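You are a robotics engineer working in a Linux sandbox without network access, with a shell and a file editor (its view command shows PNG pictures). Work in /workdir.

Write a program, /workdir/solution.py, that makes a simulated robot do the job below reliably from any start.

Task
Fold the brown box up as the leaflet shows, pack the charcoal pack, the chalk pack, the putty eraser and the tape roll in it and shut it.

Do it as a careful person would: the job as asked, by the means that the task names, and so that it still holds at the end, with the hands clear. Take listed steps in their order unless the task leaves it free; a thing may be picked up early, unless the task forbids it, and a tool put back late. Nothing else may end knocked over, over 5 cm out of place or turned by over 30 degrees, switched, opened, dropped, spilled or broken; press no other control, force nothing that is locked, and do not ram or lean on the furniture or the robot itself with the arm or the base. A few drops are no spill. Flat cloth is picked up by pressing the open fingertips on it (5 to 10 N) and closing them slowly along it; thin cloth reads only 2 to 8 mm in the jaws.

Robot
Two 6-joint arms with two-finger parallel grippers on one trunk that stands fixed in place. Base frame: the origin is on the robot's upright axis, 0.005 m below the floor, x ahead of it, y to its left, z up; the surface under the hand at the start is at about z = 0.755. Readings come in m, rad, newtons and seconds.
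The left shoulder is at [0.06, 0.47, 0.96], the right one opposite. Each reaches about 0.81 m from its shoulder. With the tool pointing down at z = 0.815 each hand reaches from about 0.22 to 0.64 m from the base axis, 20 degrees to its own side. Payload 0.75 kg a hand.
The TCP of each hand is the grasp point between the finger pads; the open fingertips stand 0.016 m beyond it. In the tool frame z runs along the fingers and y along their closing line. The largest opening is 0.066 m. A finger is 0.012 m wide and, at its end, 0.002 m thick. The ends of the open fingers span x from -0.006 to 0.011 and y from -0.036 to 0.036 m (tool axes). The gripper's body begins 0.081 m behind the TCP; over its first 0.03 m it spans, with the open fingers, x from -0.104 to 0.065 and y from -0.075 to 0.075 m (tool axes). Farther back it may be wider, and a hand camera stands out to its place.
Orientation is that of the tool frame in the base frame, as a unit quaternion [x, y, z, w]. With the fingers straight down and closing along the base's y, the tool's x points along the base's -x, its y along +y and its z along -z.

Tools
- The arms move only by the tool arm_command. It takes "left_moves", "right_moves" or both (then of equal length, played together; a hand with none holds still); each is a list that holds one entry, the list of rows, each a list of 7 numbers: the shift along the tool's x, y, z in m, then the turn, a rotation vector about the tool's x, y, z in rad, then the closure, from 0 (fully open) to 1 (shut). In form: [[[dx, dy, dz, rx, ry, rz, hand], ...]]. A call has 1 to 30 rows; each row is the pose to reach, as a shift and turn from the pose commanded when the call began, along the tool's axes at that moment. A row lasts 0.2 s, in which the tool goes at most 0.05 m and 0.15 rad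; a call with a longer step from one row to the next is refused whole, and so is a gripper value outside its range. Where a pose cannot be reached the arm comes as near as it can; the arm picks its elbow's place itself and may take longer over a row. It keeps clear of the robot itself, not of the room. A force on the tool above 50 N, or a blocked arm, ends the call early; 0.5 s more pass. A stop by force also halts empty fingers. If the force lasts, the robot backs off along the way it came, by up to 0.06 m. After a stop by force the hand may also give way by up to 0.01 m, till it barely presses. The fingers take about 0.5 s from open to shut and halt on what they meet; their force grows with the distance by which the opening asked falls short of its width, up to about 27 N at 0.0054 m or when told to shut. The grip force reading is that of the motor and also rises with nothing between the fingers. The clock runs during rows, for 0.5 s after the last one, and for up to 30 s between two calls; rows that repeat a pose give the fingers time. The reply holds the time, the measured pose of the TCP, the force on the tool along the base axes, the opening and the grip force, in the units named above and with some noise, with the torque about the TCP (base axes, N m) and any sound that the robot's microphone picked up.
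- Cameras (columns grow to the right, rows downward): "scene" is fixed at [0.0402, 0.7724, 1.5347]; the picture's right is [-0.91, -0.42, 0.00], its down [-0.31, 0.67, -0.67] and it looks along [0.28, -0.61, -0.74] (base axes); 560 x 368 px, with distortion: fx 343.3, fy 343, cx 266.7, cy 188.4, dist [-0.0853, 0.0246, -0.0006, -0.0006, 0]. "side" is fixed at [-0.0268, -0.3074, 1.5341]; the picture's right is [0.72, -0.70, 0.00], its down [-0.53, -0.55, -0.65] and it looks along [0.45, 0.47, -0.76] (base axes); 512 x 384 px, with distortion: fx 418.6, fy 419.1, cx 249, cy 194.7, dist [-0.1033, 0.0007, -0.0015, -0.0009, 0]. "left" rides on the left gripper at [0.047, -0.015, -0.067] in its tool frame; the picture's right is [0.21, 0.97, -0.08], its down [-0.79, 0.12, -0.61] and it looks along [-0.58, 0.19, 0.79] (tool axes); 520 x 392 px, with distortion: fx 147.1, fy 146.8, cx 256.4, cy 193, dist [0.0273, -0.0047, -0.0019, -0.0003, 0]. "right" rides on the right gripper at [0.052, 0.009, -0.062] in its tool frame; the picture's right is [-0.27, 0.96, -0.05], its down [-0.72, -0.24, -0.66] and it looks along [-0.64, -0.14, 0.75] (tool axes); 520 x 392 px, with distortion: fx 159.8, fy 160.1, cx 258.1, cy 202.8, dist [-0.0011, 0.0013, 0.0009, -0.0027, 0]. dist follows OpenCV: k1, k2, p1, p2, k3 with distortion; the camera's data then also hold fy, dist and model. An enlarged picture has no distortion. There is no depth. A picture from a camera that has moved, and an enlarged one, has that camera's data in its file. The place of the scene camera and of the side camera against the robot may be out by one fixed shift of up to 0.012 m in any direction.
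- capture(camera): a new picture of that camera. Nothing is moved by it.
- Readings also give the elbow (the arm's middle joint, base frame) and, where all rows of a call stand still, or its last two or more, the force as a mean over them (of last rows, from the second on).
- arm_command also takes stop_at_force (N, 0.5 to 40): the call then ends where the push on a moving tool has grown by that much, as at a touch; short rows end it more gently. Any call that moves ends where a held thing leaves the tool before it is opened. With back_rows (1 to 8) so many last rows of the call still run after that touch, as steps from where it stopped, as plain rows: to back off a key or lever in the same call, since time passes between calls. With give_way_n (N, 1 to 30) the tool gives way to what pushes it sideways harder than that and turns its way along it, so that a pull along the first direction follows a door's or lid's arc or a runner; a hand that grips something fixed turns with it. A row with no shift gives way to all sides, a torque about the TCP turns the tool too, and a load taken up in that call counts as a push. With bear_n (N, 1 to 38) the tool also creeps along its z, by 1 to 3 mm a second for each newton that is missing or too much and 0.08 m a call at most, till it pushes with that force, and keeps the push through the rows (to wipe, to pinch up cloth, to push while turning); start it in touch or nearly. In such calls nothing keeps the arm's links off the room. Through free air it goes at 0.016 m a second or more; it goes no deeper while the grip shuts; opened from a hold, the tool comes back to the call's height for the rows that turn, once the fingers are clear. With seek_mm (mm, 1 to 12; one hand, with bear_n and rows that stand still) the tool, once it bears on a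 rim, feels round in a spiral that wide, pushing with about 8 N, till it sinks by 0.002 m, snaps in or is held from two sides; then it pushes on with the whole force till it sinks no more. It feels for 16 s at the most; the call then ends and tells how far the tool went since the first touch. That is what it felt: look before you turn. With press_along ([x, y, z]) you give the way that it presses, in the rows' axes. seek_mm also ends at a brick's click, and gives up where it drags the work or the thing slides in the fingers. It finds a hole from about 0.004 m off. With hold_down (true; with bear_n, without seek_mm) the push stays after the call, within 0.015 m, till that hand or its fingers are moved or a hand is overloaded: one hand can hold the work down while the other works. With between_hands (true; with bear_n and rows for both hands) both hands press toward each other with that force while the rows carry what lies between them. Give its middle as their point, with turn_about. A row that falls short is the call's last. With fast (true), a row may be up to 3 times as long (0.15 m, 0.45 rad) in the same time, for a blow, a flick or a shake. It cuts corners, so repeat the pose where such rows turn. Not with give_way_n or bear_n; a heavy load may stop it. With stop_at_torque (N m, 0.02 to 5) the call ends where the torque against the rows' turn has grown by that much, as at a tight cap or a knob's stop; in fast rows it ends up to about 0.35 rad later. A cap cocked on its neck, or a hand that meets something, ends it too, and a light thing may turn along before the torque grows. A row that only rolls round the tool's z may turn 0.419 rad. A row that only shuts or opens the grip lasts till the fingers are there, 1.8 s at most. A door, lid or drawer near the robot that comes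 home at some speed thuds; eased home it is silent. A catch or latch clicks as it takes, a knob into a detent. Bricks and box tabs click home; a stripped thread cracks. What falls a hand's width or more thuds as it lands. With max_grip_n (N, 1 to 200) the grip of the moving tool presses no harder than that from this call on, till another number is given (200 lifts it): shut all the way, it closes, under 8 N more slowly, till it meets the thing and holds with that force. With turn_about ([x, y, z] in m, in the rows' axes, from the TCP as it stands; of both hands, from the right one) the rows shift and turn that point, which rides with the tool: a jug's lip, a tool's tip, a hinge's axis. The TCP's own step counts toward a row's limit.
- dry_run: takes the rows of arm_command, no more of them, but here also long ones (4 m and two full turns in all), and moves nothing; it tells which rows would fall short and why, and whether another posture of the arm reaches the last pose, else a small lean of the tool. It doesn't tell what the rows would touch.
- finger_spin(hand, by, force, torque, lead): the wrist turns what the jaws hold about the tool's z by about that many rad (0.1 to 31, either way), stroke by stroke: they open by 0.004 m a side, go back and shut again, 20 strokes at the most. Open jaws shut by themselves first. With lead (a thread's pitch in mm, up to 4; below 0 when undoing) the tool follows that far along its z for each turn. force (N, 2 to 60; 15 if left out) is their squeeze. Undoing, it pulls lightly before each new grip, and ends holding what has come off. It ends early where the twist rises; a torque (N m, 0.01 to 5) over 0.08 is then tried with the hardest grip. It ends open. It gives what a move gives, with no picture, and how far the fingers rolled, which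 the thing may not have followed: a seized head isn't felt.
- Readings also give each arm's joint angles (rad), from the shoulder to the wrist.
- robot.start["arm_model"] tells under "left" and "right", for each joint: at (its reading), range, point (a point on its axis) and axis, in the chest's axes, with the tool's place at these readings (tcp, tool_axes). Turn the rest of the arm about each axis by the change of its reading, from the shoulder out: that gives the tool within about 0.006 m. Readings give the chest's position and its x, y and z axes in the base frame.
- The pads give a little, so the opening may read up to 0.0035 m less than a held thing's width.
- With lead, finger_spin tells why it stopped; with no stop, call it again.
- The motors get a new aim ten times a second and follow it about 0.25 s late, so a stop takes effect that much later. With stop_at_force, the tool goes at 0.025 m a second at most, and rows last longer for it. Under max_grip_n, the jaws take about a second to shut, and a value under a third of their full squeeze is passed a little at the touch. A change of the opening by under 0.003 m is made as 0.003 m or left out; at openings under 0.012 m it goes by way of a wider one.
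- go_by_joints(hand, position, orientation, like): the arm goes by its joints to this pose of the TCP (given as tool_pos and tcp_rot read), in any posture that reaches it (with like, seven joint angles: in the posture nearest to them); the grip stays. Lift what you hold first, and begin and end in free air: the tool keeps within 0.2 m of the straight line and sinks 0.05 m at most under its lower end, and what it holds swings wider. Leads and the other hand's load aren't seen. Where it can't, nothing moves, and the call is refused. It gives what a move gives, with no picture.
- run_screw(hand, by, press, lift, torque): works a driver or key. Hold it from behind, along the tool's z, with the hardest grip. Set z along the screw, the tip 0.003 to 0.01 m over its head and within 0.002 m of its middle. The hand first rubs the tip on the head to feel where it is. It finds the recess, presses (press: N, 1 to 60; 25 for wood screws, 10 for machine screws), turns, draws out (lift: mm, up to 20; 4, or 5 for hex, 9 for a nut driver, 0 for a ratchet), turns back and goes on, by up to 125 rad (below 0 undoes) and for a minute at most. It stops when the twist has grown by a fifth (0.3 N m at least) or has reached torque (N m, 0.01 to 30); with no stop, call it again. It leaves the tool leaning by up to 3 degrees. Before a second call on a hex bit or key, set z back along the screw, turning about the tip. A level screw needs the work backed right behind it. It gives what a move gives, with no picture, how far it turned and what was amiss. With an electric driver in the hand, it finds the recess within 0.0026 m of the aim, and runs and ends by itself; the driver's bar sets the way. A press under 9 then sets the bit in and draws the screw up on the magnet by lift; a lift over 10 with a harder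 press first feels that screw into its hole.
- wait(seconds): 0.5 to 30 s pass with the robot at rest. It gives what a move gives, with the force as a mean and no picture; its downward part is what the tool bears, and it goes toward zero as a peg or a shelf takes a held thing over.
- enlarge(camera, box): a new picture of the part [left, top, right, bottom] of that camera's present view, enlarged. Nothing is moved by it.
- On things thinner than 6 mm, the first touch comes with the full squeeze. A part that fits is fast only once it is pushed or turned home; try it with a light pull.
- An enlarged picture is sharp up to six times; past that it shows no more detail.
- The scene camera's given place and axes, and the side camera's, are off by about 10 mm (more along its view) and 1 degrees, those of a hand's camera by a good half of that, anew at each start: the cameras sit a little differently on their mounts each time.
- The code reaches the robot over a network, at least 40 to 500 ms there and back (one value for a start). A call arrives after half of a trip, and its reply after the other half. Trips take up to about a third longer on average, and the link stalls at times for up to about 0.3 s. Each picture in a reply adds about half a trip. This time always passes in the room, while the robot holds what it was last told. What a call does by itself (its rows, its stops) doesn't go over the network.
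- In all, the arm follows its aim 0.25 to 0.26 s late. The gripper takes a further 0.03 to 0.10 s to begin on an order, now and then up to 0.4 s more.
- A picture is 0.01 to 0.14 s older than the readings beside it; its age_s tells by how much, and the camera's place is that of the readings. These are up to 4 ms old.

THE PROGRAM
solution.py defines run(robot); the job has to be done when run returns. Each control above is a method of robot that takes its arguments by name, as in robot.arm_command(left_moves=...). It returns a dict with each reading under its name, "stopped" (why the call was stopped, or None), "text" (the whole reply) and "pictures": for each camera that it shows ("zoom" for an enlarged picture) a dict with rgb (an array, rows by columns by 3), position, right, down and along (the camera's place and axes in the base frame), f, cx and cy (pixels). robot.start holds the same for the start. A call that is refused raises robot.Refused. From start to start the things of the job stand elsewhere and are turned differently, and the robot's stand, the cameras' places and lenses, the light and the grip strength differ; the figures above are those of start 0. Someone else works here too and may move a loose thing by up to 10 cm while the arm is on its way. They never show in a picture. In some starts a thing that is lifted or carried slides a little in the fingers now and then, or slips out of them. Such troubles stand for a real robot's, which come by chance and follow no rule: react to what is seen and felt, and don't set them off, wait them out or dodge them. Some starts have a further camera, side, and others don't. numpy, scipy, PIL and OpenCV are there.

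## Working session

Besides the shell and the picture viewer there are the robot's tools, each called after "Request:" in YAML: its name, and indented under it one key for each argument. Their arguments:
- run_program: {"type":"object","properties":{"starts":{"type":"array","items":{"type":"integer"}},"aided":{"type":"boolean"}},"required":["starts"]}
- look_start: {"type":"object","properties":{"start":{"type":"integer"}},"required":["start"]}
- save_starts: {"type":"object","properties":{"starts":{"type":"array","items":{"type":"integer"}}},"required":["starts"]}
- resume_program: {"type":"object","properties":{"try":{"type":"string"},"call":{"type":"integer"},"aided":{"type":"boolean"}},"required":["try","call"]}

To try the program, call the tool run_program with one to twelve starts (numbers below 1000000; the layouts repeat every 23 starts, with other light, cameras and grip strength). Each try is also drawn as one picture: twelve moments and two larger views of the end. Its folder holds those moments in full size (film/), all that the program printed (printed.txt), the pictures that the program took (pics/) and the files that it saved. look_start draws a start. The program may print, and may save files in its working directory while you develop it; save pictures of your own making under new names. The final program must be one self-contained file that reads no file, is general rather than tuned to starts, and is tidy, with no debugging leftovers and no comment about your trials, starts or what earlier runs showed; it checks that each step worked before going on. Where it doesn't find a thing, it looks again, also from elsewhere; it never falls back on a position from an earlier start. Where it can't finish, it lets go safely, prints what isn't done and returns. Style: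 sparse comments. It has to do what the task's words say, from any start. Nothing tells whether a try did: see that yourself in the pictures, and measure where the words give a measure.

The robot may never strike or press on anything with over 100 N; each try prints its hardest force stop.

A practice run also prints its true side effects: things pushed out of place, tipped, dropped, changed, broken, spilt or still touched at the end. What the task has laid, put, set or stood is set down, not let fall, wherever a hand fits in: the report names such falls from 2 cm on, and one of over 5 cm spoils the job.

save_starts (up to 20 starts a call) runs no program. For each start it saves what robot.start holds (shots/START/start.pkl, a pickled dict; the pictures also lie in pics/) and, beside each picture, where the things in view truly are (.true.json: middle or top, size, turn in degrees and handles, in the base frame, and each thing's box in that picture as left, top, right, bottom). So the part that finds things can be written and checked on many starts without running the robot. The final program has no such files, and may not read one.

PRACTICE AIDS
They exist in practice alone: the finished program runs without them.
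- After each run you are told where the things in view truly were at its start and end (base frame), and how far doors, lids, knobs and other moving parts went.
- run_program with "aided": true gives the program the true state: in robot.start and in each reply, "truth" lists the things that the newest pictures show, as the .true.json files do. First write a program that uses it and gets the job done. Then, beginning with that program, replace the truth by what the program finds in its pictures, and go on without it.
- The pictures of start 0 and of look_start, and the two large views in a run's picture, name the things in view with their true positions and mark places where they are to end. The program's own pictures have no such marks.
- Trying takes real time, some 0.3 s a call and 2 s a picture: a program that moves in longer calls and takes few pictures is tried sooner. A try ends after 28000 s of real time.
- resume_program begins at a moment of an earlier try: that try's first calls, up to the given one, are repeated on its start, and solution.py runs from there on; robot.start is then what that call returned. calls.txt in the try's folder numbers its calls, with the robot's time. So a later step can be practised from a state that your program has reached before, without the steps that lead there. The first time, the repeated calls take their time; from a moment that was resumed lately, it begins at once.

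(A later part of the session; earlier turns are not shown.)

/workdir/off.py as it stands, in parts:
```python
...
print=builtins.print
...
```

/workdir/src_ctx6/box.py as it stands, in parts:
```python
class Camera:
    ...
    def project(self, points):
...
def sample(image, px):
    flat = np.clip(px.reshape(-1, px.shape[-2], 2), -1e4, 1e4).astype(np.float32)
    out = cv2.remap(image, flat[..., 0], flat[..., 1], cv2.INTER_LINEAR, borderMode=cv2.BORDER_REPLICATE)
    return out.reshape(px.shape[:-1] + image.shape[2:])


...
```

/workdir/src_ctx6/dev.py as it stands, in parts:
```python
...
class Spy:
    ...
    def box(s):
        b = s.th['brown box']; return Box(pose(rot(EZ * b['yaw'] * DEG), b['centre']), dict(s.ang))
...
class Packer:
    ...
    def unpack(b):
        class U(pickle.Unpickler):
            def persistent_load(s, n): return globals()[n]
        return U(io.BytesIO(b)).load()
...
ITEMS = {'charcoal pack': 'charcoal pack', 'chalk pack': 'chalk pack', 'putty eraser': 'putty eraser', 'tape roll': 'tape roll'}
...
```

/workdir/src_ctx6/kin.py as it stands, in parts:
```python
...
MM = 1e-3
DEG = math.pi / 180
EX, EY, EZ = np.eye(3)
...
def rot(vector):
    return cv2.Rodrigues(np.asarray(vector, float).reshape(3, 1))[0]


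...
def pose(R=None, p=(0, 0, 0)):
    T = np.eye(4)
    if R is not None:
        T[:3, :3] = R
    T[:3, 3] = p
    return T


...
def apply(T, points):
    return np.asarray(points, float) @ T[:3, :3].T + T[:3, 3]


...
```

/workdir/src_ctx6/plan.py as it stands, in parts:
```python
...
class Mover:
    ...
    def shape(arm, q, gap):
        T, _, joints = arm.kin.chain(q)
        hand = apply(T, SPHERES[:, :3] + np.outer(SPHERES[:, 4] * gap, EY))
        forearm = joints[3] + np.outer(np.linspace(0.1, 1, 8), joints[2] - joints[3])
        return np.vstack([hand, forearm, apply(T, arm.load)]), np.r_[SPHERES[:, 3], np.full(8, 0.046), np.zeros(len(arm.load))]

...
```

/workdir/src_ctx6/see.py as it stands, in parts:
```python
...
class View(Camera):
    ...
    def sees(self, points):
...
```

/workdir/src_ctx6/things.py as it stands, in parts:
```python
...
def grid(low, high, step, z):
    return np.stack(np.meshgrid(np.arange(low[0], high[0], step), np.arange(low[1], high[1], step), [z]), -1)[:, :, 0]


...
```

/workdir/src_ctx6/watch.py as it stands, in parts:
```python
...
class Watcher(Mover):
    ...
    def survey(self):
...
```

```bash
cd /workdir && cat src/pack.py src/shut.py src/dev.py src/e1.py; cat logs.sh last.sh off.py
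```

```text
BEARINGS = np.array([rot(EZ * a * DEG) @ EX for a in range(0, 180, 15)])
Slot = namedtuple('Slot', 'cost arm grip place low high')


def extent(thing, T):
    """Where the thing, placed at T, begins and ends along each of the bearings."""
    half = thing.size[0] / 2 if thing.round else np.abs(BEARINGS @ T[:3, :3]) @ thing.size / 2
    return BEARINGS @ T[:3, 3] - half, BEARINGS @ T[:3, 3] + half


def apart(low, high, other_low, other_high):
    return np.maximum(low - other_high, other_low - high).max(-1)


def width_in(thing, grip):
    across = np.abs(grip[:2, 1])
    skew = 0 if thing.round else math.atan2(across.min(), across.max())
    return thing.size[across.argmax()] / math.cos(skew) + 17 * MM * math.tan(skew)


def grips(thing, skews):
    """Hand poses in the thing's own frame, each with a cost."""
    for turn, skew, pitch, roll in product(range(0, 360, 30 if thing.round else 90), skews, range(-56, 57, 8), (0, 7, -7, 14, -14, 20, -20)):
        R = rot(EZ * (turn + skew) * DEG) @ rot(EY * pitch * DEG) @ rot(EX * roll * DEG) @ np.diag([-1., 1, -1])
        width = width_in(thing, R)
        height = 2.5 * MM + 8.5 * MM * abs(R[2, 0]) + (width / 2 + 5 * MM) * abs(R[2, 1])
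        if width < 60 * MM and width * abs(R[2, 1]) < thing.size[2] - 6 * MM:
            tip = R[:, 2] * [6 * MM, 6 * MM, 0] + EZ * (height - thing.size[2] / 2)
            yield (pitch / 45) ** 2 + (roll / 12) ** 2 + abs(skew) / 10, pose(R, tip - R @ TIP)


class Loader(Folder):
    moves = ()

    def extent_in_box(self, name):
        return extent(self.things[name], inv(self.box.T) @ self.things[name].T)

    def packed(self, name):
        low, high = self.extent_in_box(name)
        return (low[[0, 6]] > -81 * MM).all() and (high[[0, 6]] < [81 * MM, 93 * MM]).all()

    def lone_clearance(self, arm):
        other = self.other(arm)
        return self.clearance_test(arm, True, beside=[other.solve(self.home(other))])

    def finger_room(self, name, T):
        """How far to open round a thing, and the room that this leaves between the fingertips and anything else."""
        width = width_in(self.things[name], inv(self.things[name].T) @ T)

        def room(slack):
            tips = apply(T, np.array([(x * MM, f * (width / 2 + slack), 10 * MM) for x in (-6, 2, 11) for f in (-1, 1)]))
            return min([slack] + [t.distance(tips).min() - 4 * MM for k, t in self.things.items() if k != name])

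        slack = max(np.minimum(np.arange(3, 12) * MM, (FULL_GAP - width) / 2), key=room)
        return width + 2 * slack, room(slack)

    def slots(self, name, skews):
        """For places in the box, the best way to bring the thing there in one grip."""
        thing, found, holds = self.things[name], [], []
        tests = {arm: self.lone_clearance(arm) for arm in (self.left, self.right)}
        walls = self.box.frames()[1:], PANEL_LOW[1:], PANEL_HIGH[1:]
        for cost, grip in grips(thing, skews):
            T, gap = thing.T @ grip, width_in(thing, grip) + 10 * MM
            hand = apply(grip, SPHERES[:, :3] + np.outer(SPHERES[:, 4] * gap, EY))
            for arm, test in tests.items():
                ease = self.ease(arm, [T, raised(T, 60)], gap, test)
                if ease > 0 and (solid_distance(*walls, apply(thing.T, hand)) > SPHERES[:, 3]).all():
                    cramped = 0.4 * max(0, 5 - self.finger_room(name, T)[1] / MM)
                    holds.append((cost + cramped - 0.5 * ease, arm, grip, hand, grip[:3, 3] - grip[:3, 2] * arm.kin.HAND, arm.kin.shoulder))
        if not holds:
            return found
        costs, arms, poses, hands, wrists, shoulders = map(np.array, zip(*sorted(holds, key=lambda hold: hold[0])))
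        for u, v, yaw in product(range(-50, 51, 10), range(-58, 73, 10), range(0, 360, 60 if thing.round else 15)):
            place = pose(rot(EZ * yaw * DEG), [u * MM, v * MM, HALF_CARD + thing.size[2] / 2])
            (low, high), there = extent(thing, place), self.box.T @ place
            if low[[0, 6]].min() < -76 * MM or high[0] > 76 * MM or high[6] > 85 * MM:
                continue
            within = np.flatnonzero(np.linalg.norm(apply(there, wrists) - shoulders, axis=1) < 0.592)[:60]
            room = solid_distance(*walls, apply(there, hands[within].reshape(-1, 3))).reshape(-1, len(SPHERES)) - SPHERES[:, 3]
            for i in within[room.min(1) > 3 * MM][:8]:
                if self.ease(arms[i], [there @ poses[i], raised(there @ poses[i], 60)], 0, tests[arms[i]]) > 0.2:
                    found.append(Slot(costs[i], arms[i], poses[i], place, low, high))
                    break
        return found

    def arrange(self, repack):
        """A slot for each thing within reach, well apart from the others. To repack is to move things that are in the way."""
        slots = {}
        for name in self.things:
            stay = [Slot(-3.0, None, None, None, *self.extent_in_box(name))] if self.packed(name) else []
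            moves = [] if stay and not repack else self.slots(name, [0]) or self.slots(name, (12, -12, 24, -24))
            slots |= {name: stay + moves} if stay + moves else {}
        tables = {name: [np.array([s[i] for s in found]) for i in (0, 4, 5)] for name, found in slots.items()}
        best = math.inf, {}
        for _ in range(500):
            plan, shares = {}, {}
            for noise, name in product((2, 0, 0), self.chance.permutation(list(slots))):
                cost, low, high = tables[name]
                crowding = sum(np.maximum(20 - apart(low, high, s.low, s.high) / MM, 0) ** 2 / 40 for k, s in plan.items() if k != name) + 0 * cost
                i = np.argmin(cost + crowding + self.chance.uniform(0, noise, len(cost)))
                plan[name], shares[name] = slots[name][i], cost[i] + crowding[i] / 2
            best = min(best, (sum(shares.values()), plan), key=lambda b: b[0])
        return sorted([(str(name), slot) for name, slot in best[1].items() if slot.arm], key=lambda move: move[1].cost)

    def viable(self, name, slot):
        poses = [T @ slot.grip for T in (self.things[name].T, self.box.T @ slot.place)]
        return (all(self.ease(slot.arm, [T, raised(T, 60)], 0, self.lone_clearance(slot.arm)) > 0 for T in poses)
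                and self.finger_room(name, poses[0])[1] > 0
                and all(apart(slot.low, slot.high, *self.extent_in_box(k)) > 5 * MM for k in self.things if k != name))

    def next_move(self):
        for attempt in range(3):
            self.moves = self.arrange(attempt == 2) if attempt else self.moves
            for i, move in enumerate(self.moves):
                if self.viable(*move):
                    return self.moves.pop(i)
        raise OutOfReach('no hand can bring the remaining things into the box')

    def transfer(self, name, slot):
        arm, rig, thing = slot.arm, self.rig, self.things[name]
        T, width = thing.T @ slot.grip, width_in(thing, slot.grip)
        gap = self.finger_room(name, T)[0]
        self.park(self.other(arm))
        self.approach(arm, T, gap, 60, 24)
        rig.move(arm, [T], 0, rest=6, max_grip_n=10)
        if not thing.size[:2].min() - 7 * MM < arm.opening < width + 5 * MM:
            rig.move(arm, [T], gap, rest=2)
            self.rise(arm)
            raise Trouble(f'the {name} is not in the fingers')
        self.rise(arm, 55)
        del self.things[name]
        T = self.box.T @ slot.place @ slot.grip
        arm.load = apply(inv(slot.grip), thing.corners())
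        self.approach(arm, raised(T, 1), 0, 60, 24)
        rig.move(arm, [raised(T, -1)], push=-2 * EZ, rest=1)
        rig.move(arm, [raised(T, 1)], arm.opening + 11 * MM, rest=3)
        arm.load = np.zeros((0, 3))
        self.rise(arm, 65)
        self.things[name] = Thing(self.box.T @ slot.place, thing.size, thing.round)

    def pack(self):
        self.bring_to(PACK_STATION)
        for _ in range(12):
            if all(map(self.packed, self.things)):
                return
            self.far_limit = max(self.far_limit, *[t.T[0, 3] + 0.05 for t in self.things.values()])
            self.transfer(*self.next_move())
        raise Trouble('the things are not all in the box')


class Job(Loader):
    def ajar(self, opening, flap=None):
        """The box with its lid this many degrees short of shut."""
        return self.box.bent({'back': min(180 - opening, 90), 'lid': max(90 - opening, 0), 'flap': flap or self.box.angles['flap']})

    def on_lid(self, s, opening, off=0):
        place = self.ajar(opening).point('lid', 0, np.interp(opening, (40, 110), (255, 300)), -1.5 - off)
        x, _, z = apply(inv(self.box.crease('back')), place) / MM
        return s.at(self.box, x, z, np.interp(opening, (25, 90, 155), (-25, -38, -62)), 0)

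    def on_flap(self, s, roll, opening, flap, off=0):
        """The lower fingertip lies on the flap, the upper one covers the lid."""
        x, _, z = apply(inv(self.box.crease('front')), self.ajar(opening, flap).point('flap', 0, 346, -1.5 - off)) / MM
        gap = (22 * math.sin(flap * DEG) + np.interp(flap, (75, 90), (5, 2))) / math.sin((opening - roll) * DEG)
        return s.at(self.box, x, z, roll, gap, -1), gap * MM

    def shut(self):
        rig, left, right = self.rig, self.left, self.right
        first, rest = 180 - self.box.angles['back'] - self.box.angles['lid'], self.box.angles['flap']

        def pushing(s):
            return [backed(self.on_lid(s, first, 22), 35), self.on_lid(s, first, 22)] + [self.on_lid(s, a) for a in (*np.linspace(first, 40, 10), 20)]

        def catching(grip):
            return [self.on_flap(*grip, *stage)[0] for stage in ((24, rest, 20), (23, rest, 6), (19, rest + 3))]

        def backing(option):
            s, roll = option
            return [s.at(self.box, x, z, roll, 0) for x, z in ((-22, 75), (-22, 36), (-2.5, 36))]

        poses = pushing(self.steady(self.ridge_holds((0, -30)), stances('back', [0]), pushing, Box(self.box.T)))
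        self.travel(left, poses[0], 0)
        rig.move(left, poses[1:-1])
        rig.move(right, [raised(right.goal, 12), backed(raised(right.goal, 12), 60)], step=5 * MM)
        rig.move(left, poses[-1:], step=5 * MM)
        self.box = self.ajar(20)
        grip = self.choose(right, [(cost - roll / 12, (s, roll)) for cost, s in stances('front', (0, -20), (0, 10, -10)) for roll in range(-20, -61, -5)], catching, 35 * MM)
        poses = catching(grip)
        self.travel(right, poses[0], self.on_flap(*grip, 19, rest)[1])
        rig.move(right, poses[1:2])
        rig.settle(right)
        rig.move(right, poses[2:], step=3 * MM)
        self.rise(left, 40)
        options = [(cost + abs(roll + 40) / 60, (s, roll)) for cost, s in stances('back', [grip[0].along]) for roll in (-30, -40, -50)]
        behind = backing(self.choose(left, options, backing, 0))
        self.travel(left, behind[0], 0)
        rig.move(left, behind[1:2])
        rig.settle(left)
        rig.move(left, behind[2:], step=3 * MM)
        for opening, flap in [*zip(np.linspace(19, 16, 8), np.linspace(rest + 6, 106, 8)), (15, 107), (13.5, 107), (12, 106), (10, 104), (8, 102)]:
            push = self.way(0, 3.5 * min((flap - rest) / (100 - rest), 1))
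            rig.steer({right: (*self.on_flap(*grip, opening, flap), push), left: (behind[2], 0, -push)})
        rig.move(left, behind[1::-1], step=5 * MM)
        rig.move(right, [shifted(right.goal, np.r_[self.way(0, -30, 25) * MM, 0, 0, 0])], step=3 * MM)
        self.box = self.ajar(9, 95)
        self.withdraw(right)
        self.press_lid()

    def press_lid(self):
        arm, spot = self.left, self.at(0, -62, 46.5)
        T = self.choose(arm, [(abs(turn) / 900, self.leaning(arm, spot, turn)) for turn in (0, 90, -90)], lambda T: [raised(T, 70), T], 0)
        self.approach(arm, T, 0, 70, 40)
        for force in (2, 4, 6, 9, 12, 16):
            if arm.error()[2] > -1 * MM:
                break
            self.rig.move(arm, [T], push=-force * EZ, rest=1)
        self.dwell(10)
        self.box = self.ajar(0, 88)
        self.withdraw(arm)

import pickle, base64, zlib, io, os, re
from PIL import Image
np.set_printoptions(suppress=True, linewidth=200, precision=1)
import builtins
def print(*a):
    with open('log.txt', 'a') as f: builtins.print(*a, file=f)
def tip(J, a, f=-1): return apply(inv(J.box.T) @ a.tool, TIP + EY * f * a.opening / 2) * 1000
def brief(J, a, tag='', f=-1):
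    print(f"#{J.rig.robot.n} {tag} {tip(J,a,f).round(1).tolist()} F{(J.box.T[:3,:3].T@a.force).round().astype(int).tolist()} o{a.opening*1000:.1f} {J.rig.robot.state()}".replace(', ', ','))
SHORT = {'left side': ('side', -1), 'right side': ('side', 1), 'left front ear': ('front ear', -1), 'right front ear': ('front ear', 1),
         'front wall': 'front', 'wall top': 'top', 'inner wall': 'inner', 'left back ear': ('back ear', -1), 'right back ear': ('back ear', 1),
         'back wall': 'back', 'lid': 'lid', 'left lid wing': ('wing', -1), 'right lid wing': ('wing', 1), 'lid flap': 'flap'}
def abbr(k):
    return k if isinstance(k, str) else ''.join(w[0] for w in k[0].split()) + '-+'[k[1] > 0]
def fmt(angles):
    return ' '.join(f'{abbr(k)}={v:.0f}' for k, v in angles.items() if abs(v) > 1.5)
class Spy:
    def __init__(s, robot):
        s.r = robot; s.start = robot.start; s.Refused = robot.Refused; s.n = 0; s.th = {}; s.ang = {}; s.fresh = {}; s.k = 0; s.shown = {}; s.rec = []; s.J = None; s.take(robot.start)
    def take(s, r):
        s.fresh = {}
        for t in r.get('truth', []):
            s.th[t['name']] = t
            if 'moves' in t and t['name'][10:] in SHORT: s.ang[SHORT[t['name'][10:]]] = s.fresh[SHORT[t['name'][10:]]] = t['now']
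    def box(s):
        b = s.th['brown box']; return Box(pose(rot(EZ * b['yaw'] * DEG), b['centre']), dict(s.ang))
    def state(s):
        b = s.th.get('brown box')
        if not b: return ''
        return f"box {[round(x*1000) for x in b['centre']]} {b['yaw']:.0f} t{b['tilt']} " + s.changed()
    def changed(s):
        new = {k: s.fresh[k] for k in NAMES if k in s.fresh and abs(s.fresh[k] - s.shown.get(k, 0)) > 1.5}; s.shown.update(new)
        return ' '.join(f'{abbr(k)}={v:.0f}' for k, v in new.items())
    def __getattr__(s, name):
        def f(**k):
            s.n += 1
            r = getattr(s.r, name)(**k); s.take(r)
            s.last = r
            if s.J and name == 'arm_command':
                s.rec.append((s.n, {a.name: a.command for a in s.J.rig.arms.values()}, {x: y for x, y in r.items() if x not in ('pictures', 'truth', 'text')}))
                if s.n % 5 == 0: pickle.dump(s.rec, open('rec.pkl', 'wb'))
            odd = [l for l in r['text'].split('\n') if not re.match(r'(left_|right_|chest|time_s|taken|left joints|right joints|[\d.]+ times|every row)', l)]
            if odd: print(f'  #{s.n} !', ' | '.join(odd)[:300])
            return r
        return f
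def note(J, tag=''):
    r = J.rig
    o = ' '.join(f"{a.name[0]}: e{(J.box.T[:3,:3].T@a.error()[:3]*1000).round().astype(int).tolist()} fz{a.force[2]:.0f} o{a.opening*1000:.1f}" for a in r.arms.values() if a.aim is not None and a.tool[2,3]<J.box.T[2,3]+0.29)
    print(f'#{r.robot.n} {tag} {o} | {r.robot.state()}'.replace(', ', ','))
def snap(J, tag, P=None, half=0.16, cams=('scene', 'side')):
    spy = J.rig.robot
    for cam in cams:
        if cam in ('left', 'right'):
            p = spy.capture(camera=cam)['pictures'][cam]
        elif cam in J.fixed:
            c = J.fixed[cam]; Q = J.box.T[:3, 3] + 0.03 * EZ if P is None else P
            x, y = c.project(Q); h = half / np.linalg.norm(Q - c.T[:3, 3]) * c.focal[0]
            H, W = c.rgb.shape[:2]
            p = spy.enlarge(camera=cam, box=[max(0, int(x - h)), max(0, int(y - h * .7)), min(W, int(x + h)), min(H, int(y + h * .7))])['pictures']['zoom']
        else: continue
        Image.fromarray(p['rgb']).save(f's{spy.n:03d}_{tag}_{cam}.png')
def checkpoint(J, tag):
    spy = J.rig.robot; J.rig.robot = None; J.rig.heard = ''
    import copy
    K = copy.deepcopy(J); J.rig.robot = spy
    for c in K.fixed.values():
        for a, v in list(vars(c).items()):
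            if isinstance(v, np.ndarray) and v.size > 1e4: setattr(c, a, np.zeros(v.shape[:2] + (0,)))
    open(f'ck_{tag}.txt', 'w').write(base64.b64encode(zlib.compress(pickle.dumps(Packer.pack(K)))).decode() + f' {spy.n}')
    print(f'CHECKPOINT {tag} call {spy.n}')
class Packer:
    @staticmethod
    def pack(o):
        f = io.BytesIO()
        class P(pickle.Pickler):
            def persistent_id(s, x):
                return x.__name__ if isinstance(x, type) and globals().get(x.__name__) is x and x.__module__ == Packer.__module__ else None
        P(f).dump(o); return f.getvalue()
    @staticmethod
    def unpack(b):
        class U(pickle.Unpickler):
            def persistent_load(s, n): return globals()[n]
        return U(io.BytesIO(b)).load()
def restore(spy):
    b, n = CHECK.split()
    J = Packer.unpack(pickle.loads(zlib.decompress(base64.b64decode(b)))); J.rig.robot = spy; spy.n = int(n); spy.J = J
    return J
Mover.chance = np.random.default_rng(0)
def overlay(view, box, name):
    im = view.rgb.copy()
    _, _, px, _, bk = box.contour(view)
    for p, b in zip(px, bk): im[int(round(p[1])), int(round(p[0]))] = (255, 0, 255) if b else (0, 255, 0)
    Image.fromarray(im).save(name)
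def run(robot):
    import traceback
    spy = Spy(robot)
    J = restore(spy) if CHECK else Job(spy)
    spy.J = J
    try: experiment(J, J.rig, J.rig.left, J.rig.right, spy)
    except Exception: print(traceback.format_exc()[-700:])
    pickle.dump(spy.rec, open('rec.pkl', 'wb'))
    checkpoint(J, 'end')
ITEMS = {'charcoal pack': 'charcoal pack', 'chalk pack': 'chalk pack', 'putty eraser': 'putty eraser', 'tape roll': 'tape roll'}
def true_things(J):
    spy = J.rig.robot
    J.things = {k: Thing(J.frame @ pose(rot(EZ * spy.th[k]['yaw'] * DEG), spy.th[k]['centre']), np.array(spy.th[k]['size']), k == 'tape roll') for k in ITEMS if k in spy.th}
def dump_views(J, views, name, **more):
    import copy
    vs = [copy.copy(v) for v in views]
    for v in vs: v.log = None
    open(name, 'wb').write(Packer.pack(dict(views=vs, th=dict(J.rig.robot.th), frame=J.frame, board=J.board, **more)))
real_look, real_survey = Job.look, Job.survey
USE_TRUTH = True
def dev_survey(J):
    spy = J.rig.robot; views = real_survey(J); J.frame = pose()
    if spy.th:
        J.frame = J.box.T @ inv(spy.box().T)
        if USE_TRUTH: true_things(J)
    print(f"#{spy.n} SURVEY", (J.box.T[:3,3]*1000).round(), 'off', ((J.box.T[:3,3]-spy.box().T[:3,3])*1000).round() if spy.th else '', 'agree', round(agreement(views, J.box), 2), 'edge', [round(x,2) for x in J.edge], 'board', (J.board.T[:2,3]*1000).round(), (J.board.size*1000).round())
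    dump_views(J, views, 'survey.pkl', box=J.box)
    return views
def dev_look(J, creases, *a, **k):
    spy = J.rig.robot; guess = J.box.bent({n: x[0] for n, x in creases.items()}); spy.ang = {}
    views = real_look(J, creases, *a, **k); est = J.box
    if not spy.th:
        print(f"#{spy.n} LOOK {(est.T[:2,3]*1000).round().astype(int).tolist()} {rotvec(est.T[:3,:3])[2]/DEG:.0f} a{agreement(views, est):.2f} " + fmt({n: est.angles[n] for n in creases}))
        dump_views(J, views, f'look{spy.n:04d}.pkl', guess=guess, creases=creases, true=None)
        return views
    true = Box(J.frame @ spy.box().T, guess.angles | spy.ang); true.T[2, 3] = est.T[2, 3]
    dump_views(J, views, f'look{spy.n:04d}.pkl', guess=guess, creases=creases, true=true)
    D = inv(true.T) @ est.T
    print(f"#{spy.n} LOOK {(true.T[:2,3]*1000).round().astype(int).tolist()} {spy.th['brown box']['yaw']:.0f} d{(D[:2,3]*1000).round().astype(int).tolist()} a{agreement(views, est):.2f} ".replace(', ', ',')
          + ' '.join(f'{abbr(n)}={true.angles[n]:.0f}({est.angles[n]-true.angles[n]:+.0f})' for n in NAMES if n in creases or abs(true.angles[n] - est.angles[n]) > 4))
    if USE_TRUTH:
        J.box = Box(est.T if np.linalg.norm(D[:2, 3]) < 0.004 else true.T, true.angles); true_things(J)
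    return views
Job.look, Job.survey = dev_look, dev_survey
def traced(J):
    play = Rig.play
    def f(s, tracks, **k):
        import sys
        fr = sys._getframe(1)
        while fr.f_code.co_name in ('move', 'swing', 'nudge', 'settle', 'pause', 'follow'): fr = fr.f_back
        try: play(s, tracks, **k)
        finally:
            if fr.f_code.co_name not in QUIET:
                for a in tracks: brief(J, a, f"{fr.f_code.co_name}:{fr.f_lineno-fr.f_code.co_firstlineno} {a.name[0]} e{(J.box.T[:3,:3].T@a.error()[:3]*1000).round().astype(int).tolist()} g{s.robot.last[a.name+'_grip_force']:.0f}", 0)
    Rig.play = f
QUIET = {'travel', 'approach', 'rise'}
def rewind(J, rec, n):
    """set the arms' state to that after call n of an earlier try"""
    _, cmds, reply = [r for r in rec if r[0] == n][0]
    for a in J.rig.arms.values():
        a.take(reply); a.command = cmds[a.name]; a.aim = a.q + a.offsets; a.trim = np.zeros(6); a.gap = a.opening
    J.rig.robot.n = n
def closeup(J, cam, P, half, tag):
    spy = J.rig.robot
    c = J.fixed[cam] if cam in J.fixed else J.snapshot(J.rig.arms[cam])
    x, y = c.project(P); h = half / np.linalg.norm(P - c.T[:3, 3]) * c.focal[0]; H, W = c.rgb.shape[:2]
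    if cam not in J.fixed: Image.fromarray(c.rgb).save(f's{spy.n:03d}_{tag}_{cam}.png')
    try: p = spy.enlarge(camera=cam, box=[max(0, int(x - h)), max(0, int(y - h * .7)), min(W, int(x + h)), min(H, int(y + h * .7))])['pictures']['zoom']
    except spy.Refused: return
    Image.fromarray(p['rgb']).save(f's{spy.n:03d}_{tag}_{cam}.png')
def chain(J):
    a = J.rig.robot.ang; b = Box(pose(), dict(a))
    p = b.point('inner', 50, -195) * 1000
    return f"({a['front']},{a['top']},{a['inner']}) tab x{p[1]+96.5:.2f} z{p[2]:.2f}"
import pickle,time
def run(robot):
    S=robot.start
    b=[t for t in S['truth'] if t['name']=='brown box'][0]
    c=np.array(b['centre']);rng=np.random.default_rng(1)
    D=np.diag([-1.,1,-1]);log=[]
    for h in ('left','right'):
        K=Kinematics(S['arm_model'][h],S['chest position'])
        T0=pose(D,np.array(S[h+'_tool_pos']));T0[2,3]=1.0
        r=robot.go_by_joints(hand=h,position=list(T0[:3,3]),orientation=[0,1,0,0])
        cmd=T0
        def go(q,grip,pic,hold=0,slow=1):
            nonlocal cmd
            q0=K.inverse(cmd);T=K.forward(q)
            n=int(max(np.abs(q-q0).sum()/0.14,np.linalg.norm(T[:3,3]-cmd[:3,3])/0.03))*slow+slow
            Ts=[K.forward(q0+(q-q0)*(i+1)/n) for i in range(n)]+[T]*hold
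            for i in range(0,len(Ts),30):
                rows=[[*(inv(cmd)@t)[:3,3],*rotvec((inv(cmd)@t)[:3,:3]),grip] for t in Ts[i:i+30]]
                t0=time.time()
                r=robot.arm_command(**{h+'_moves':[np.array(rows).tolist()]});cmd=Ts[i:i+30][-1]
                if r['stopped']: print(r['text'])
            e=dict(h=h,q=q,q0=q0,r={k:v for k,v in r.items() if k!='truth'},n=n,hold=hold,dt=time.time()-t0)
            if pic: e['pic']=robot.capture(camera=h)['pictures'][h]
            log.append(e)
        for k in range(30 if h=='left' else 14):
            for tr in range(5000):
                p=c+rng.uniform([-0.1,-0.15,0.06],[0.05,0.2,0.18]) if h=='left' else c+rng.uniform([-0.1,-0.2,0.07],[0.05,0.05,0.18])
                R=rot(np.r_[rng.uniform(-0.6,0.6,2),0])@rot(EZ*rng.uniform(-2,2))@D
                T=pose(R,p)
                if K.margin(T)>0.25 and R[0,2]>-0.25: break
            else: continue
            q=K.inverse(T);g=rng.choice([0,0,1,0.5])
            go(q,g,True,hold=int(rng.choice([0,4])))
            if k%2==0:
                go(q+rng.normal(0,1,6)*[.03,.02,.03,.05,.05,.05],g,True,hold=int(rng.choice([0,4])))
                go(q,g,False)
                go(q,g,False,hold=5)
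        go(K.inverse(pose(D,[0.3,0.45 if h=='left' else -0.4,1.05])),0,False)
    pickle.dump((S,log),open('log.pkl','wb'))
n=$(ls -d /workdir/runs/*/ | sort | tail -1 | sed 's/.*runs.\([0-9]*\)_.*/\1/'); for d in /workdir/runs/${n}_*; do echo "== $(basename $d)"; grep -E "${1:-.}" $d/log.txt | tail -n ${2:-200} | cut -c1-${3:-200}; done
d=$(ls -d /workdir/runs/*/ | sort | tail -1); tail -n ${2:-200} $d/log.txt | cut -c1-300; ls $d/s[0-9]*.png >/dev/null 2>&1 && python3 /workdir/mont.py /workdir/v/a.png ${1:-3} $d/s[0-9]*.png; true
# offline helpers: load a checkpoint without the robot
import pickle, json, glob, os, sys
exec(''.join(open(f'/workdir/src/{p.strip()}.py').read() for p in open('/workdir/src/ORDER')))
import builtins
_p=print
exec(open('/workdir/src/dev.py').read())
print=builtins.print
np.set_printoptions(suppress=True, linewidth=200, precision=3)
def load(pat):
    b,n=open(sorted(glob.glob(pat))[-1]).read().split()
    return Packer.unpack(pickle.loads(zlib.decompress(base64.b64decode(b))))
class Fake:
    """perfect robot for planning tests"""
    class Refused(Exception): pass
    def __init__(s,J): s.J=J; s.n=0; s.rows=0; s.last={}
    def state(s): return ''
    def reply(s):
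        s.n+=1; r={'text':'click','stopped':None}
        for a in s.J.rig.arms.values():
            q=(a.aim-a.offsets) if a.aim is not None else a.q; T=a.kin.forward(q); n=a.name
            r[n+'_tcp_rot']=Rotation.from_matrix(T[:3,:3]).as_quat(); r[n+'_tool_pos']=T[:3,3]; r[n+'_joint angles']=np.insert(q,2,0)
            r[n+'_opening']=s.opening(a); r[n+'_ft_force']=[0,0,0]; r[n+'_grip_force']=0
        s.last=r
        return r
    def opening(s,a):
        f=sys._getframe()
        while f:
            if f.f_code.co_name in ('lever','pry'): return a.gap+0.008
            if f.f_code.co_name=='transfer': return max(a.gap,f.f_locals['width'])
            f=f.f_back
        return max(a.gap,0.0025)
    def arm_command(s,**k):
        s.rows+=len((k.get('left_moves') or k.get('right_moves'))[0]); return s.reply()
    def wait(s,**k): return s.reply()
    def go_by_joints(s,**k): return s.reply()
def offline(pat):
    J=load(pat); J.rig.robot=Fake(J); Job.look=fake_look
    return J
def show(J,arm,tag=''):
    T=inv(J.box.T)@arm.goal
    print(tag,arm.name,'tip',np.round(apply(T,TIP)*1000),'z',T[:3,2].round(2),'x',T[:3,0].round(2),'q',arm.aim.round(2),'clear',round(J.clearance_test(arm,True)(arm.aim,arm.gap)*1000))
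def verbose():
    ap=Mover.approach
    def f(J,arm,*a,**k): ap(J,arm,*a,**k); show(J,arm,sys._getframe(1).f_code.co_name)
    Mover.approach=f

def fake_look(J,creases,target=None):
    global track
    keep=track; track=lambda v,b,c:b; Job.snapshot=lambda *a:None; Job.overviews=lambda *a:[]
    try: real_look(J,creases,target)
    finally: track=keep
def layout(n):
    s=pickle.load(open(f'/workdir/shots/{n}/start.pkl','rb')); th={}
    for f in glob.glob(f'/workdir/shots/{n}/pics/*.true.json'):
        for t in json.load(open(f))['things']: th[t['name']]=t
    class R: start=s
    J=Job(R); J.rig.robot=Fake(J); Job.look=fake_look; d=pickle.load(open('/workdir/layouts.pkl','rb'))[n]
    J.box=Box(d['T']); J.board=Thing(*d['board']); J.edge=d['edge']; J.rig.robot.th=th
    b=th['brown box']; J.frame=d['T']@inv(pose(rot(EZ*b['yaw']*DEG),b['centre'])); true_things(J)
    J.wake(); J.park(J.right); J.park(J.left)
    return J
def why(J,arm,poses,gap=FULL_GAP,**k):
    c=J.clearance_test(arm,True,**k); out=[]
    for T in poses:
        q=arm.kin.inverse(T)
        out.append('none' if q is None else f"m{arm.kin.margin(T):.2f}(j{np.argmin(np.minimum(q-arm.kin.low,arm.kin.high-q))}) c{c(q,gap)*1000:.0f}")
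    return ' | '.join(out)
```

```bash
cd /workdir && cat src/e3.py; cat t3.py; cat mont.py; ls runs | tail -20; cat > a11.py <<'E'
from off import *
ims=[]
for r in ('032_start5','032_start14','045_start2'):
    d=Packer.unpack(open(f'runs/{r}/survey.pkl','rb').read())
    print(r,len(d['views']),[v.rgb.shape for v in d['views'][-4:]],d.keys())
    for i in (-6,-5,-1):
        n=f'v/t_{r}_{i}.png'; Image.fromarray(d['views'][i].rgb).save(n); ims.append(n)
os.system('python3 mont.py v/a.png 3 '+' '.join(ims))
E
python3 a11.py
```

```text
def experiment(J,rig,L,R,spy):
    for k,t in J.things.items(): t.round=k=='tape roll'
    J.board.round=False
    tr=Job.transfer
    def g(J,name,slot):
        R_=slot.grip[:3,:3]; print(name,slot.arm.name,np.degrees(np.arcsin(R_[2,:2])).round(),(slot.place[:2,3]*1000).round(),(J.things[name].size*1000).round())
        tr(J,name,slot); snap(J,'p',J.at(0,-50,20),0.2,('side',))
        t=spy.th[name]; D=inv(J.things[name].T)@J.frame@pose(rot(EZ*t['yaw']*DEG),t['centre']); print('  off',(D[:3,3]*1000).round(),round(rotvec(D[:3,:3])[2]/DEG),t['tilt'])
    Job.transfer=g
    QUIET.update({'shut','steer','carry','let_go','grasp','steady'}); traced(J)
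    J.pack(); checkpoint(J,'packed')
    J.shut(); note(J); J.dwell(30); snap(J,'end',J.at(0,0,50),0.16,('side',)); print(spy.ang)
exec(open('off.py').read())
import traceback,time
from multiprocessing import Pool
tr=Job.transfer
def spy_tr(J,name,s):
    R=s.grip[:3,:3]; J.log.append(f"{name[:4]} {s.arm.name[0]} p{np.degrees(np.arcsin(R[2,0])):.0f} r{np.degrees(np.arcsin(R[2,1])):.0f} ({s.place[0,3]*1000:.0f},{s.place[1,3]*1000:.0f},{rotvec(s.place[:3,:3])[2]/DEG:.0f}) f{J.finger_room(name,J.things[name].T@s.grip)[1]*1000:.0f}"); tr(J,name,s)
Job.transfer=spy_tr
def one(n):
    J=layout(n); t=time.time(); msg='ok'; J.log=[]
    J.box=J.box.bent({k:90 for k in NAMES if k!='base'}|{'back':28,'lid':0,'flap':59,('wing',1):97,('wing',-1):97}); J.box=Box(J.station(LID_STATION),J.box.angles)
    try: J.pack(); B=J.box; J.shut(); J.box=B
    except Trouble as e: msg=str(e)+' '+' '.join(f'{f.name}:{f.lineno}' for f in traceback.extract_tb(e.__traceback__)[1:])
    E=[extent(x,inv(J.box.T)@x.T) for x in J.things.values()]
    gap=min(np.maximum(a[0]-b[1],b[0]-a[1]).max() for i,a in enumerate(E) for b in E[:i])
    return f"{n} {J.box.T[1,3]:.2f} {msg} gap{gap*1000:.0f} {' | '.join(J.log)} {time.time()-t:.0f}s"
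for r in Pool(2).map(one,[int(x) for x in sys.argv[1:]] or range(20)): print(r)
import sys
from PIL import Image, ImageDraw
out=sys.argv[1]; n=int(sys.argv[2]); fs=sys.argv[3:]
ims=[Image.open(f).convert('RGB') for f in fs]
w=max(m.size[0] for m in ims);h=max(m.size[1] for m in ims)
M=Image.new('RGB',(n*w,(len(ims)+n-1)//n*h))
d=ImageDraw.Draw(M)
for i,m in enumerate(ims):
    M.paste(m,(i%n*w,i//n*h)); d.text((i%n*w+3,i//n*h+3),fs[i].split('/')[-1],fill=(255,255,0),stroke_width=1,stroke_fill=(0,0,0))
M.save(out)
038_start0
039_start0
040_start0
041_start0
042_start0
043_start0
044_start0
045_start0
045_start2
046_start0
047_start0
048_start0
049_start0
050_start0
051_start0
052_start0
053_start0
054_start0
055_start0
056_start0
032_start5 19 [(392, 520, 3), (392, 520, 3), (369, 560, 3), (384, 512, 3)] dict_keys(['views', 'th', 'frame', 'board', 'box'])
032_start14 19 [(392, 520, 3), (392, 520, 3), (369, 560, 3), (384, 512, 3)] dict_keys(['views', 'th', 'frame', 'board', 'box'])
045_start2 19 [(392, 520, 3), (392, 520, 3), (369, 560, 3), (384, 512, 3)] dict_keys(['views', 'th', 'frame', 'board', 'box'])
```

View /workdir/v/a.png

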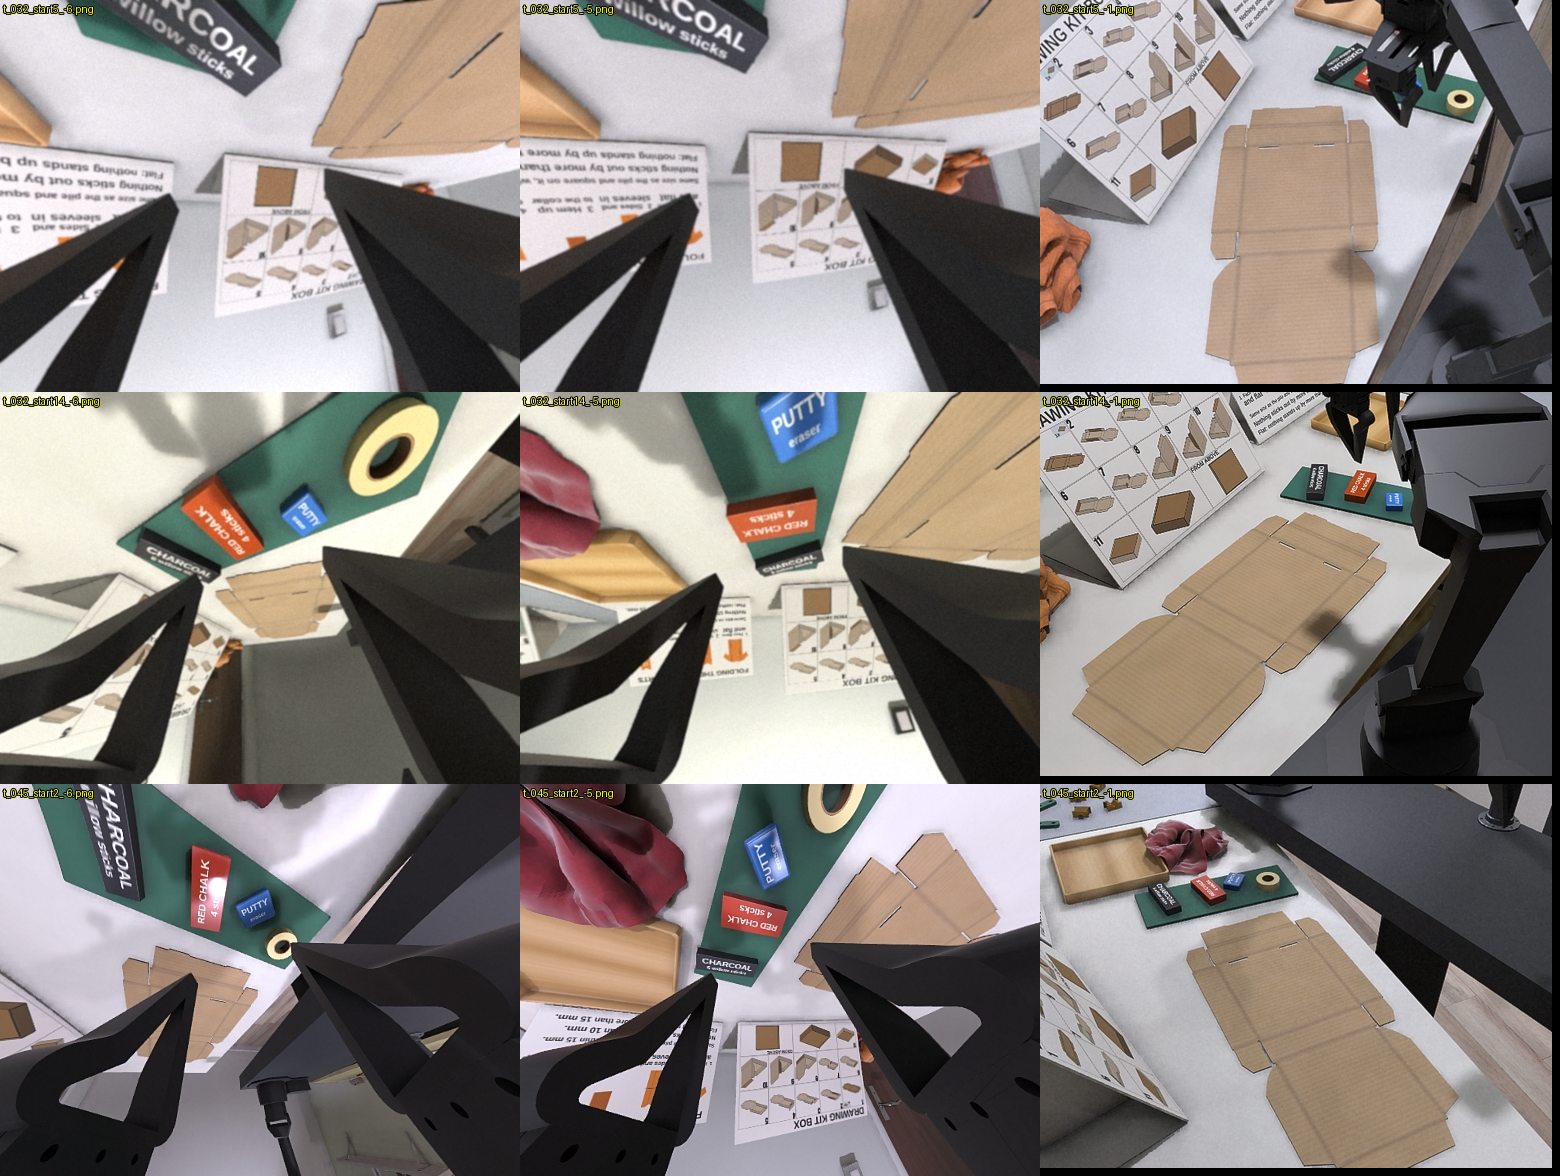

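```bash
cd /workdir && cat > a12.py <<'E'
from off import *
np.set_printoptions(precision=2)
rows={k:[] for k in list(ITEMS)+['card','board']}
for r in ('032_start0','032_start5','032_start14','045_start2'):
    d=Packer.unpack(open(f'runs/{r}/survey.pkl','rb').read()); box=d['box']
    W=[]
    for v in d['views']:
        v.log=np.log(cv2.GaussianBlur(v.rgb.astype(np.float32),(0,0),0.8)+25)
        P=grid((0.28,-0.4),(0.62,0.6),6*MM,box.T[2,3]); log,seen=sample(v.log,v.project(P)),v.sees(P)
        lo,hi=np.percentile(log[seen].min(1),(75,95)); white=np.median(log[seen&(log.min(2)>=lo)&(log.min(2)<=hi)],0); W.append(int(np.exp(white[1])-25))
        for k in rows:
            if k in ITEMS:
                t=d['th'][k]; T=d['frame']@pose(rot(EZ*t['yaw']*DEG),t['centre']); s=np.array(t['size'])
                Q=grid(-s[:2]*.42,s[:2]*.42,1.5*MM,s[2]/2)
                m=np.ones(Q.shape[:2],bool) if k!='tape roll' else (np.abs(np.hypot(Q[...,0],Q[...,1])/s[0]-.36)<.07)
                Q=apply(T,Q)
            elif k=='card': Q=apply(box.T,grid((-.08,-.08),(.08,.08),5*MM,0)); m=True
            else: Q=apply(d['board'].T,grid(-d['board'].size*.45,d['board'].size*.45,5*MM,.004)); m=True
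            ok=v.sees(Q)&m
            if ok.sum()<0.8*(np.ones(Q.shape[:2])*m).sum(): continue
            c=(sample(v.log,v.project(Q))-white)[ok]
            if k in ITEMS and k!='tape roll': c=c[c.min(1)<=np.percentile(c.min(1),60)]
            c=np.median(c,0); rows[k].append([c[0]-c[1],c[1]-c[2],c[1]])
    print(r,W)
for k,a in rows.items():
    a=np.array(a); print(k,len(a),'r-g',np.percentile(a[:,0],(0,5,50,95,100)),'g-b',np.percentile(a[:,1],(0,5,50,95,100)),'g',np.percentile(a[:,2],(0,5,50,95,100)))
E
python3 a12.py
```

```text
032_start0 [244, 232, 243, 178, 222, 217, 178, 230, 230, 212, 220, 233, 196, 227, 199, 216, 221, 229, 241]
032_start5 [194, 202, 213, 197, 187, 184, 177, 205, 163, 173, 176, 245, 242, 239, 218, 243, 223, 198, 214]
032_start14 [212, 237, 205, 231, 223, 184, 217, 225, 165, 252, 164, 230, 232, 234, 228, 250, 254, 237, 198]
045_start2 [190, 201, 198, 192, 168, 207, 202, 205, 206, 186, 221, 185, 203, 215, 204, 180, 206, 199, 197]
charcoal pack 32 r-g [-0.05 -0.05 -0.02  0.01  0.01] g-b [-0.05 -0.04 -0.02  0.01  0.01] g [-1.12 -1.05 -0.73 -0.54 -0.41]
chalk pack 34 r-g [0.04 0.4  0.59 0.73 0.78] g-b [-0.02  0.07  0.18  0.41  0.43] g [-1.08 -1.02 -0.77 -0.49 -0.4 ]
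putty eraser 38 r-g [-0.49 -0.47 -0.34 -0.19 -0.17] g-b [-0.46 -0.45 -0.37 -0.27 -0.25] g [-0.97 -0.68 -0.45 -0.32 -0.04]
tape roll 31 r-g [0.01 0.03 0.06 0.07 0.07] g-b [0.17 0.17 0.21 0.28 0.29] g [-0.4  -0.17 -0.12  0.05  0.09]
card 37 r-g [0.02 0.11 0.13 0.15 0.15] g-b [0.13 0.13 0.17 0.21 0.21] g [-0.39 -0.38 -0.29 -0.2  -0.06]
board 19 r-g [-0.36 -0.32 -0.25 -0.19 -0.13] g-b [0.02 0.04 0.08 0.11 0.12] g [-0.89 -0.8  -0.71 -0.62 -0.61]
```

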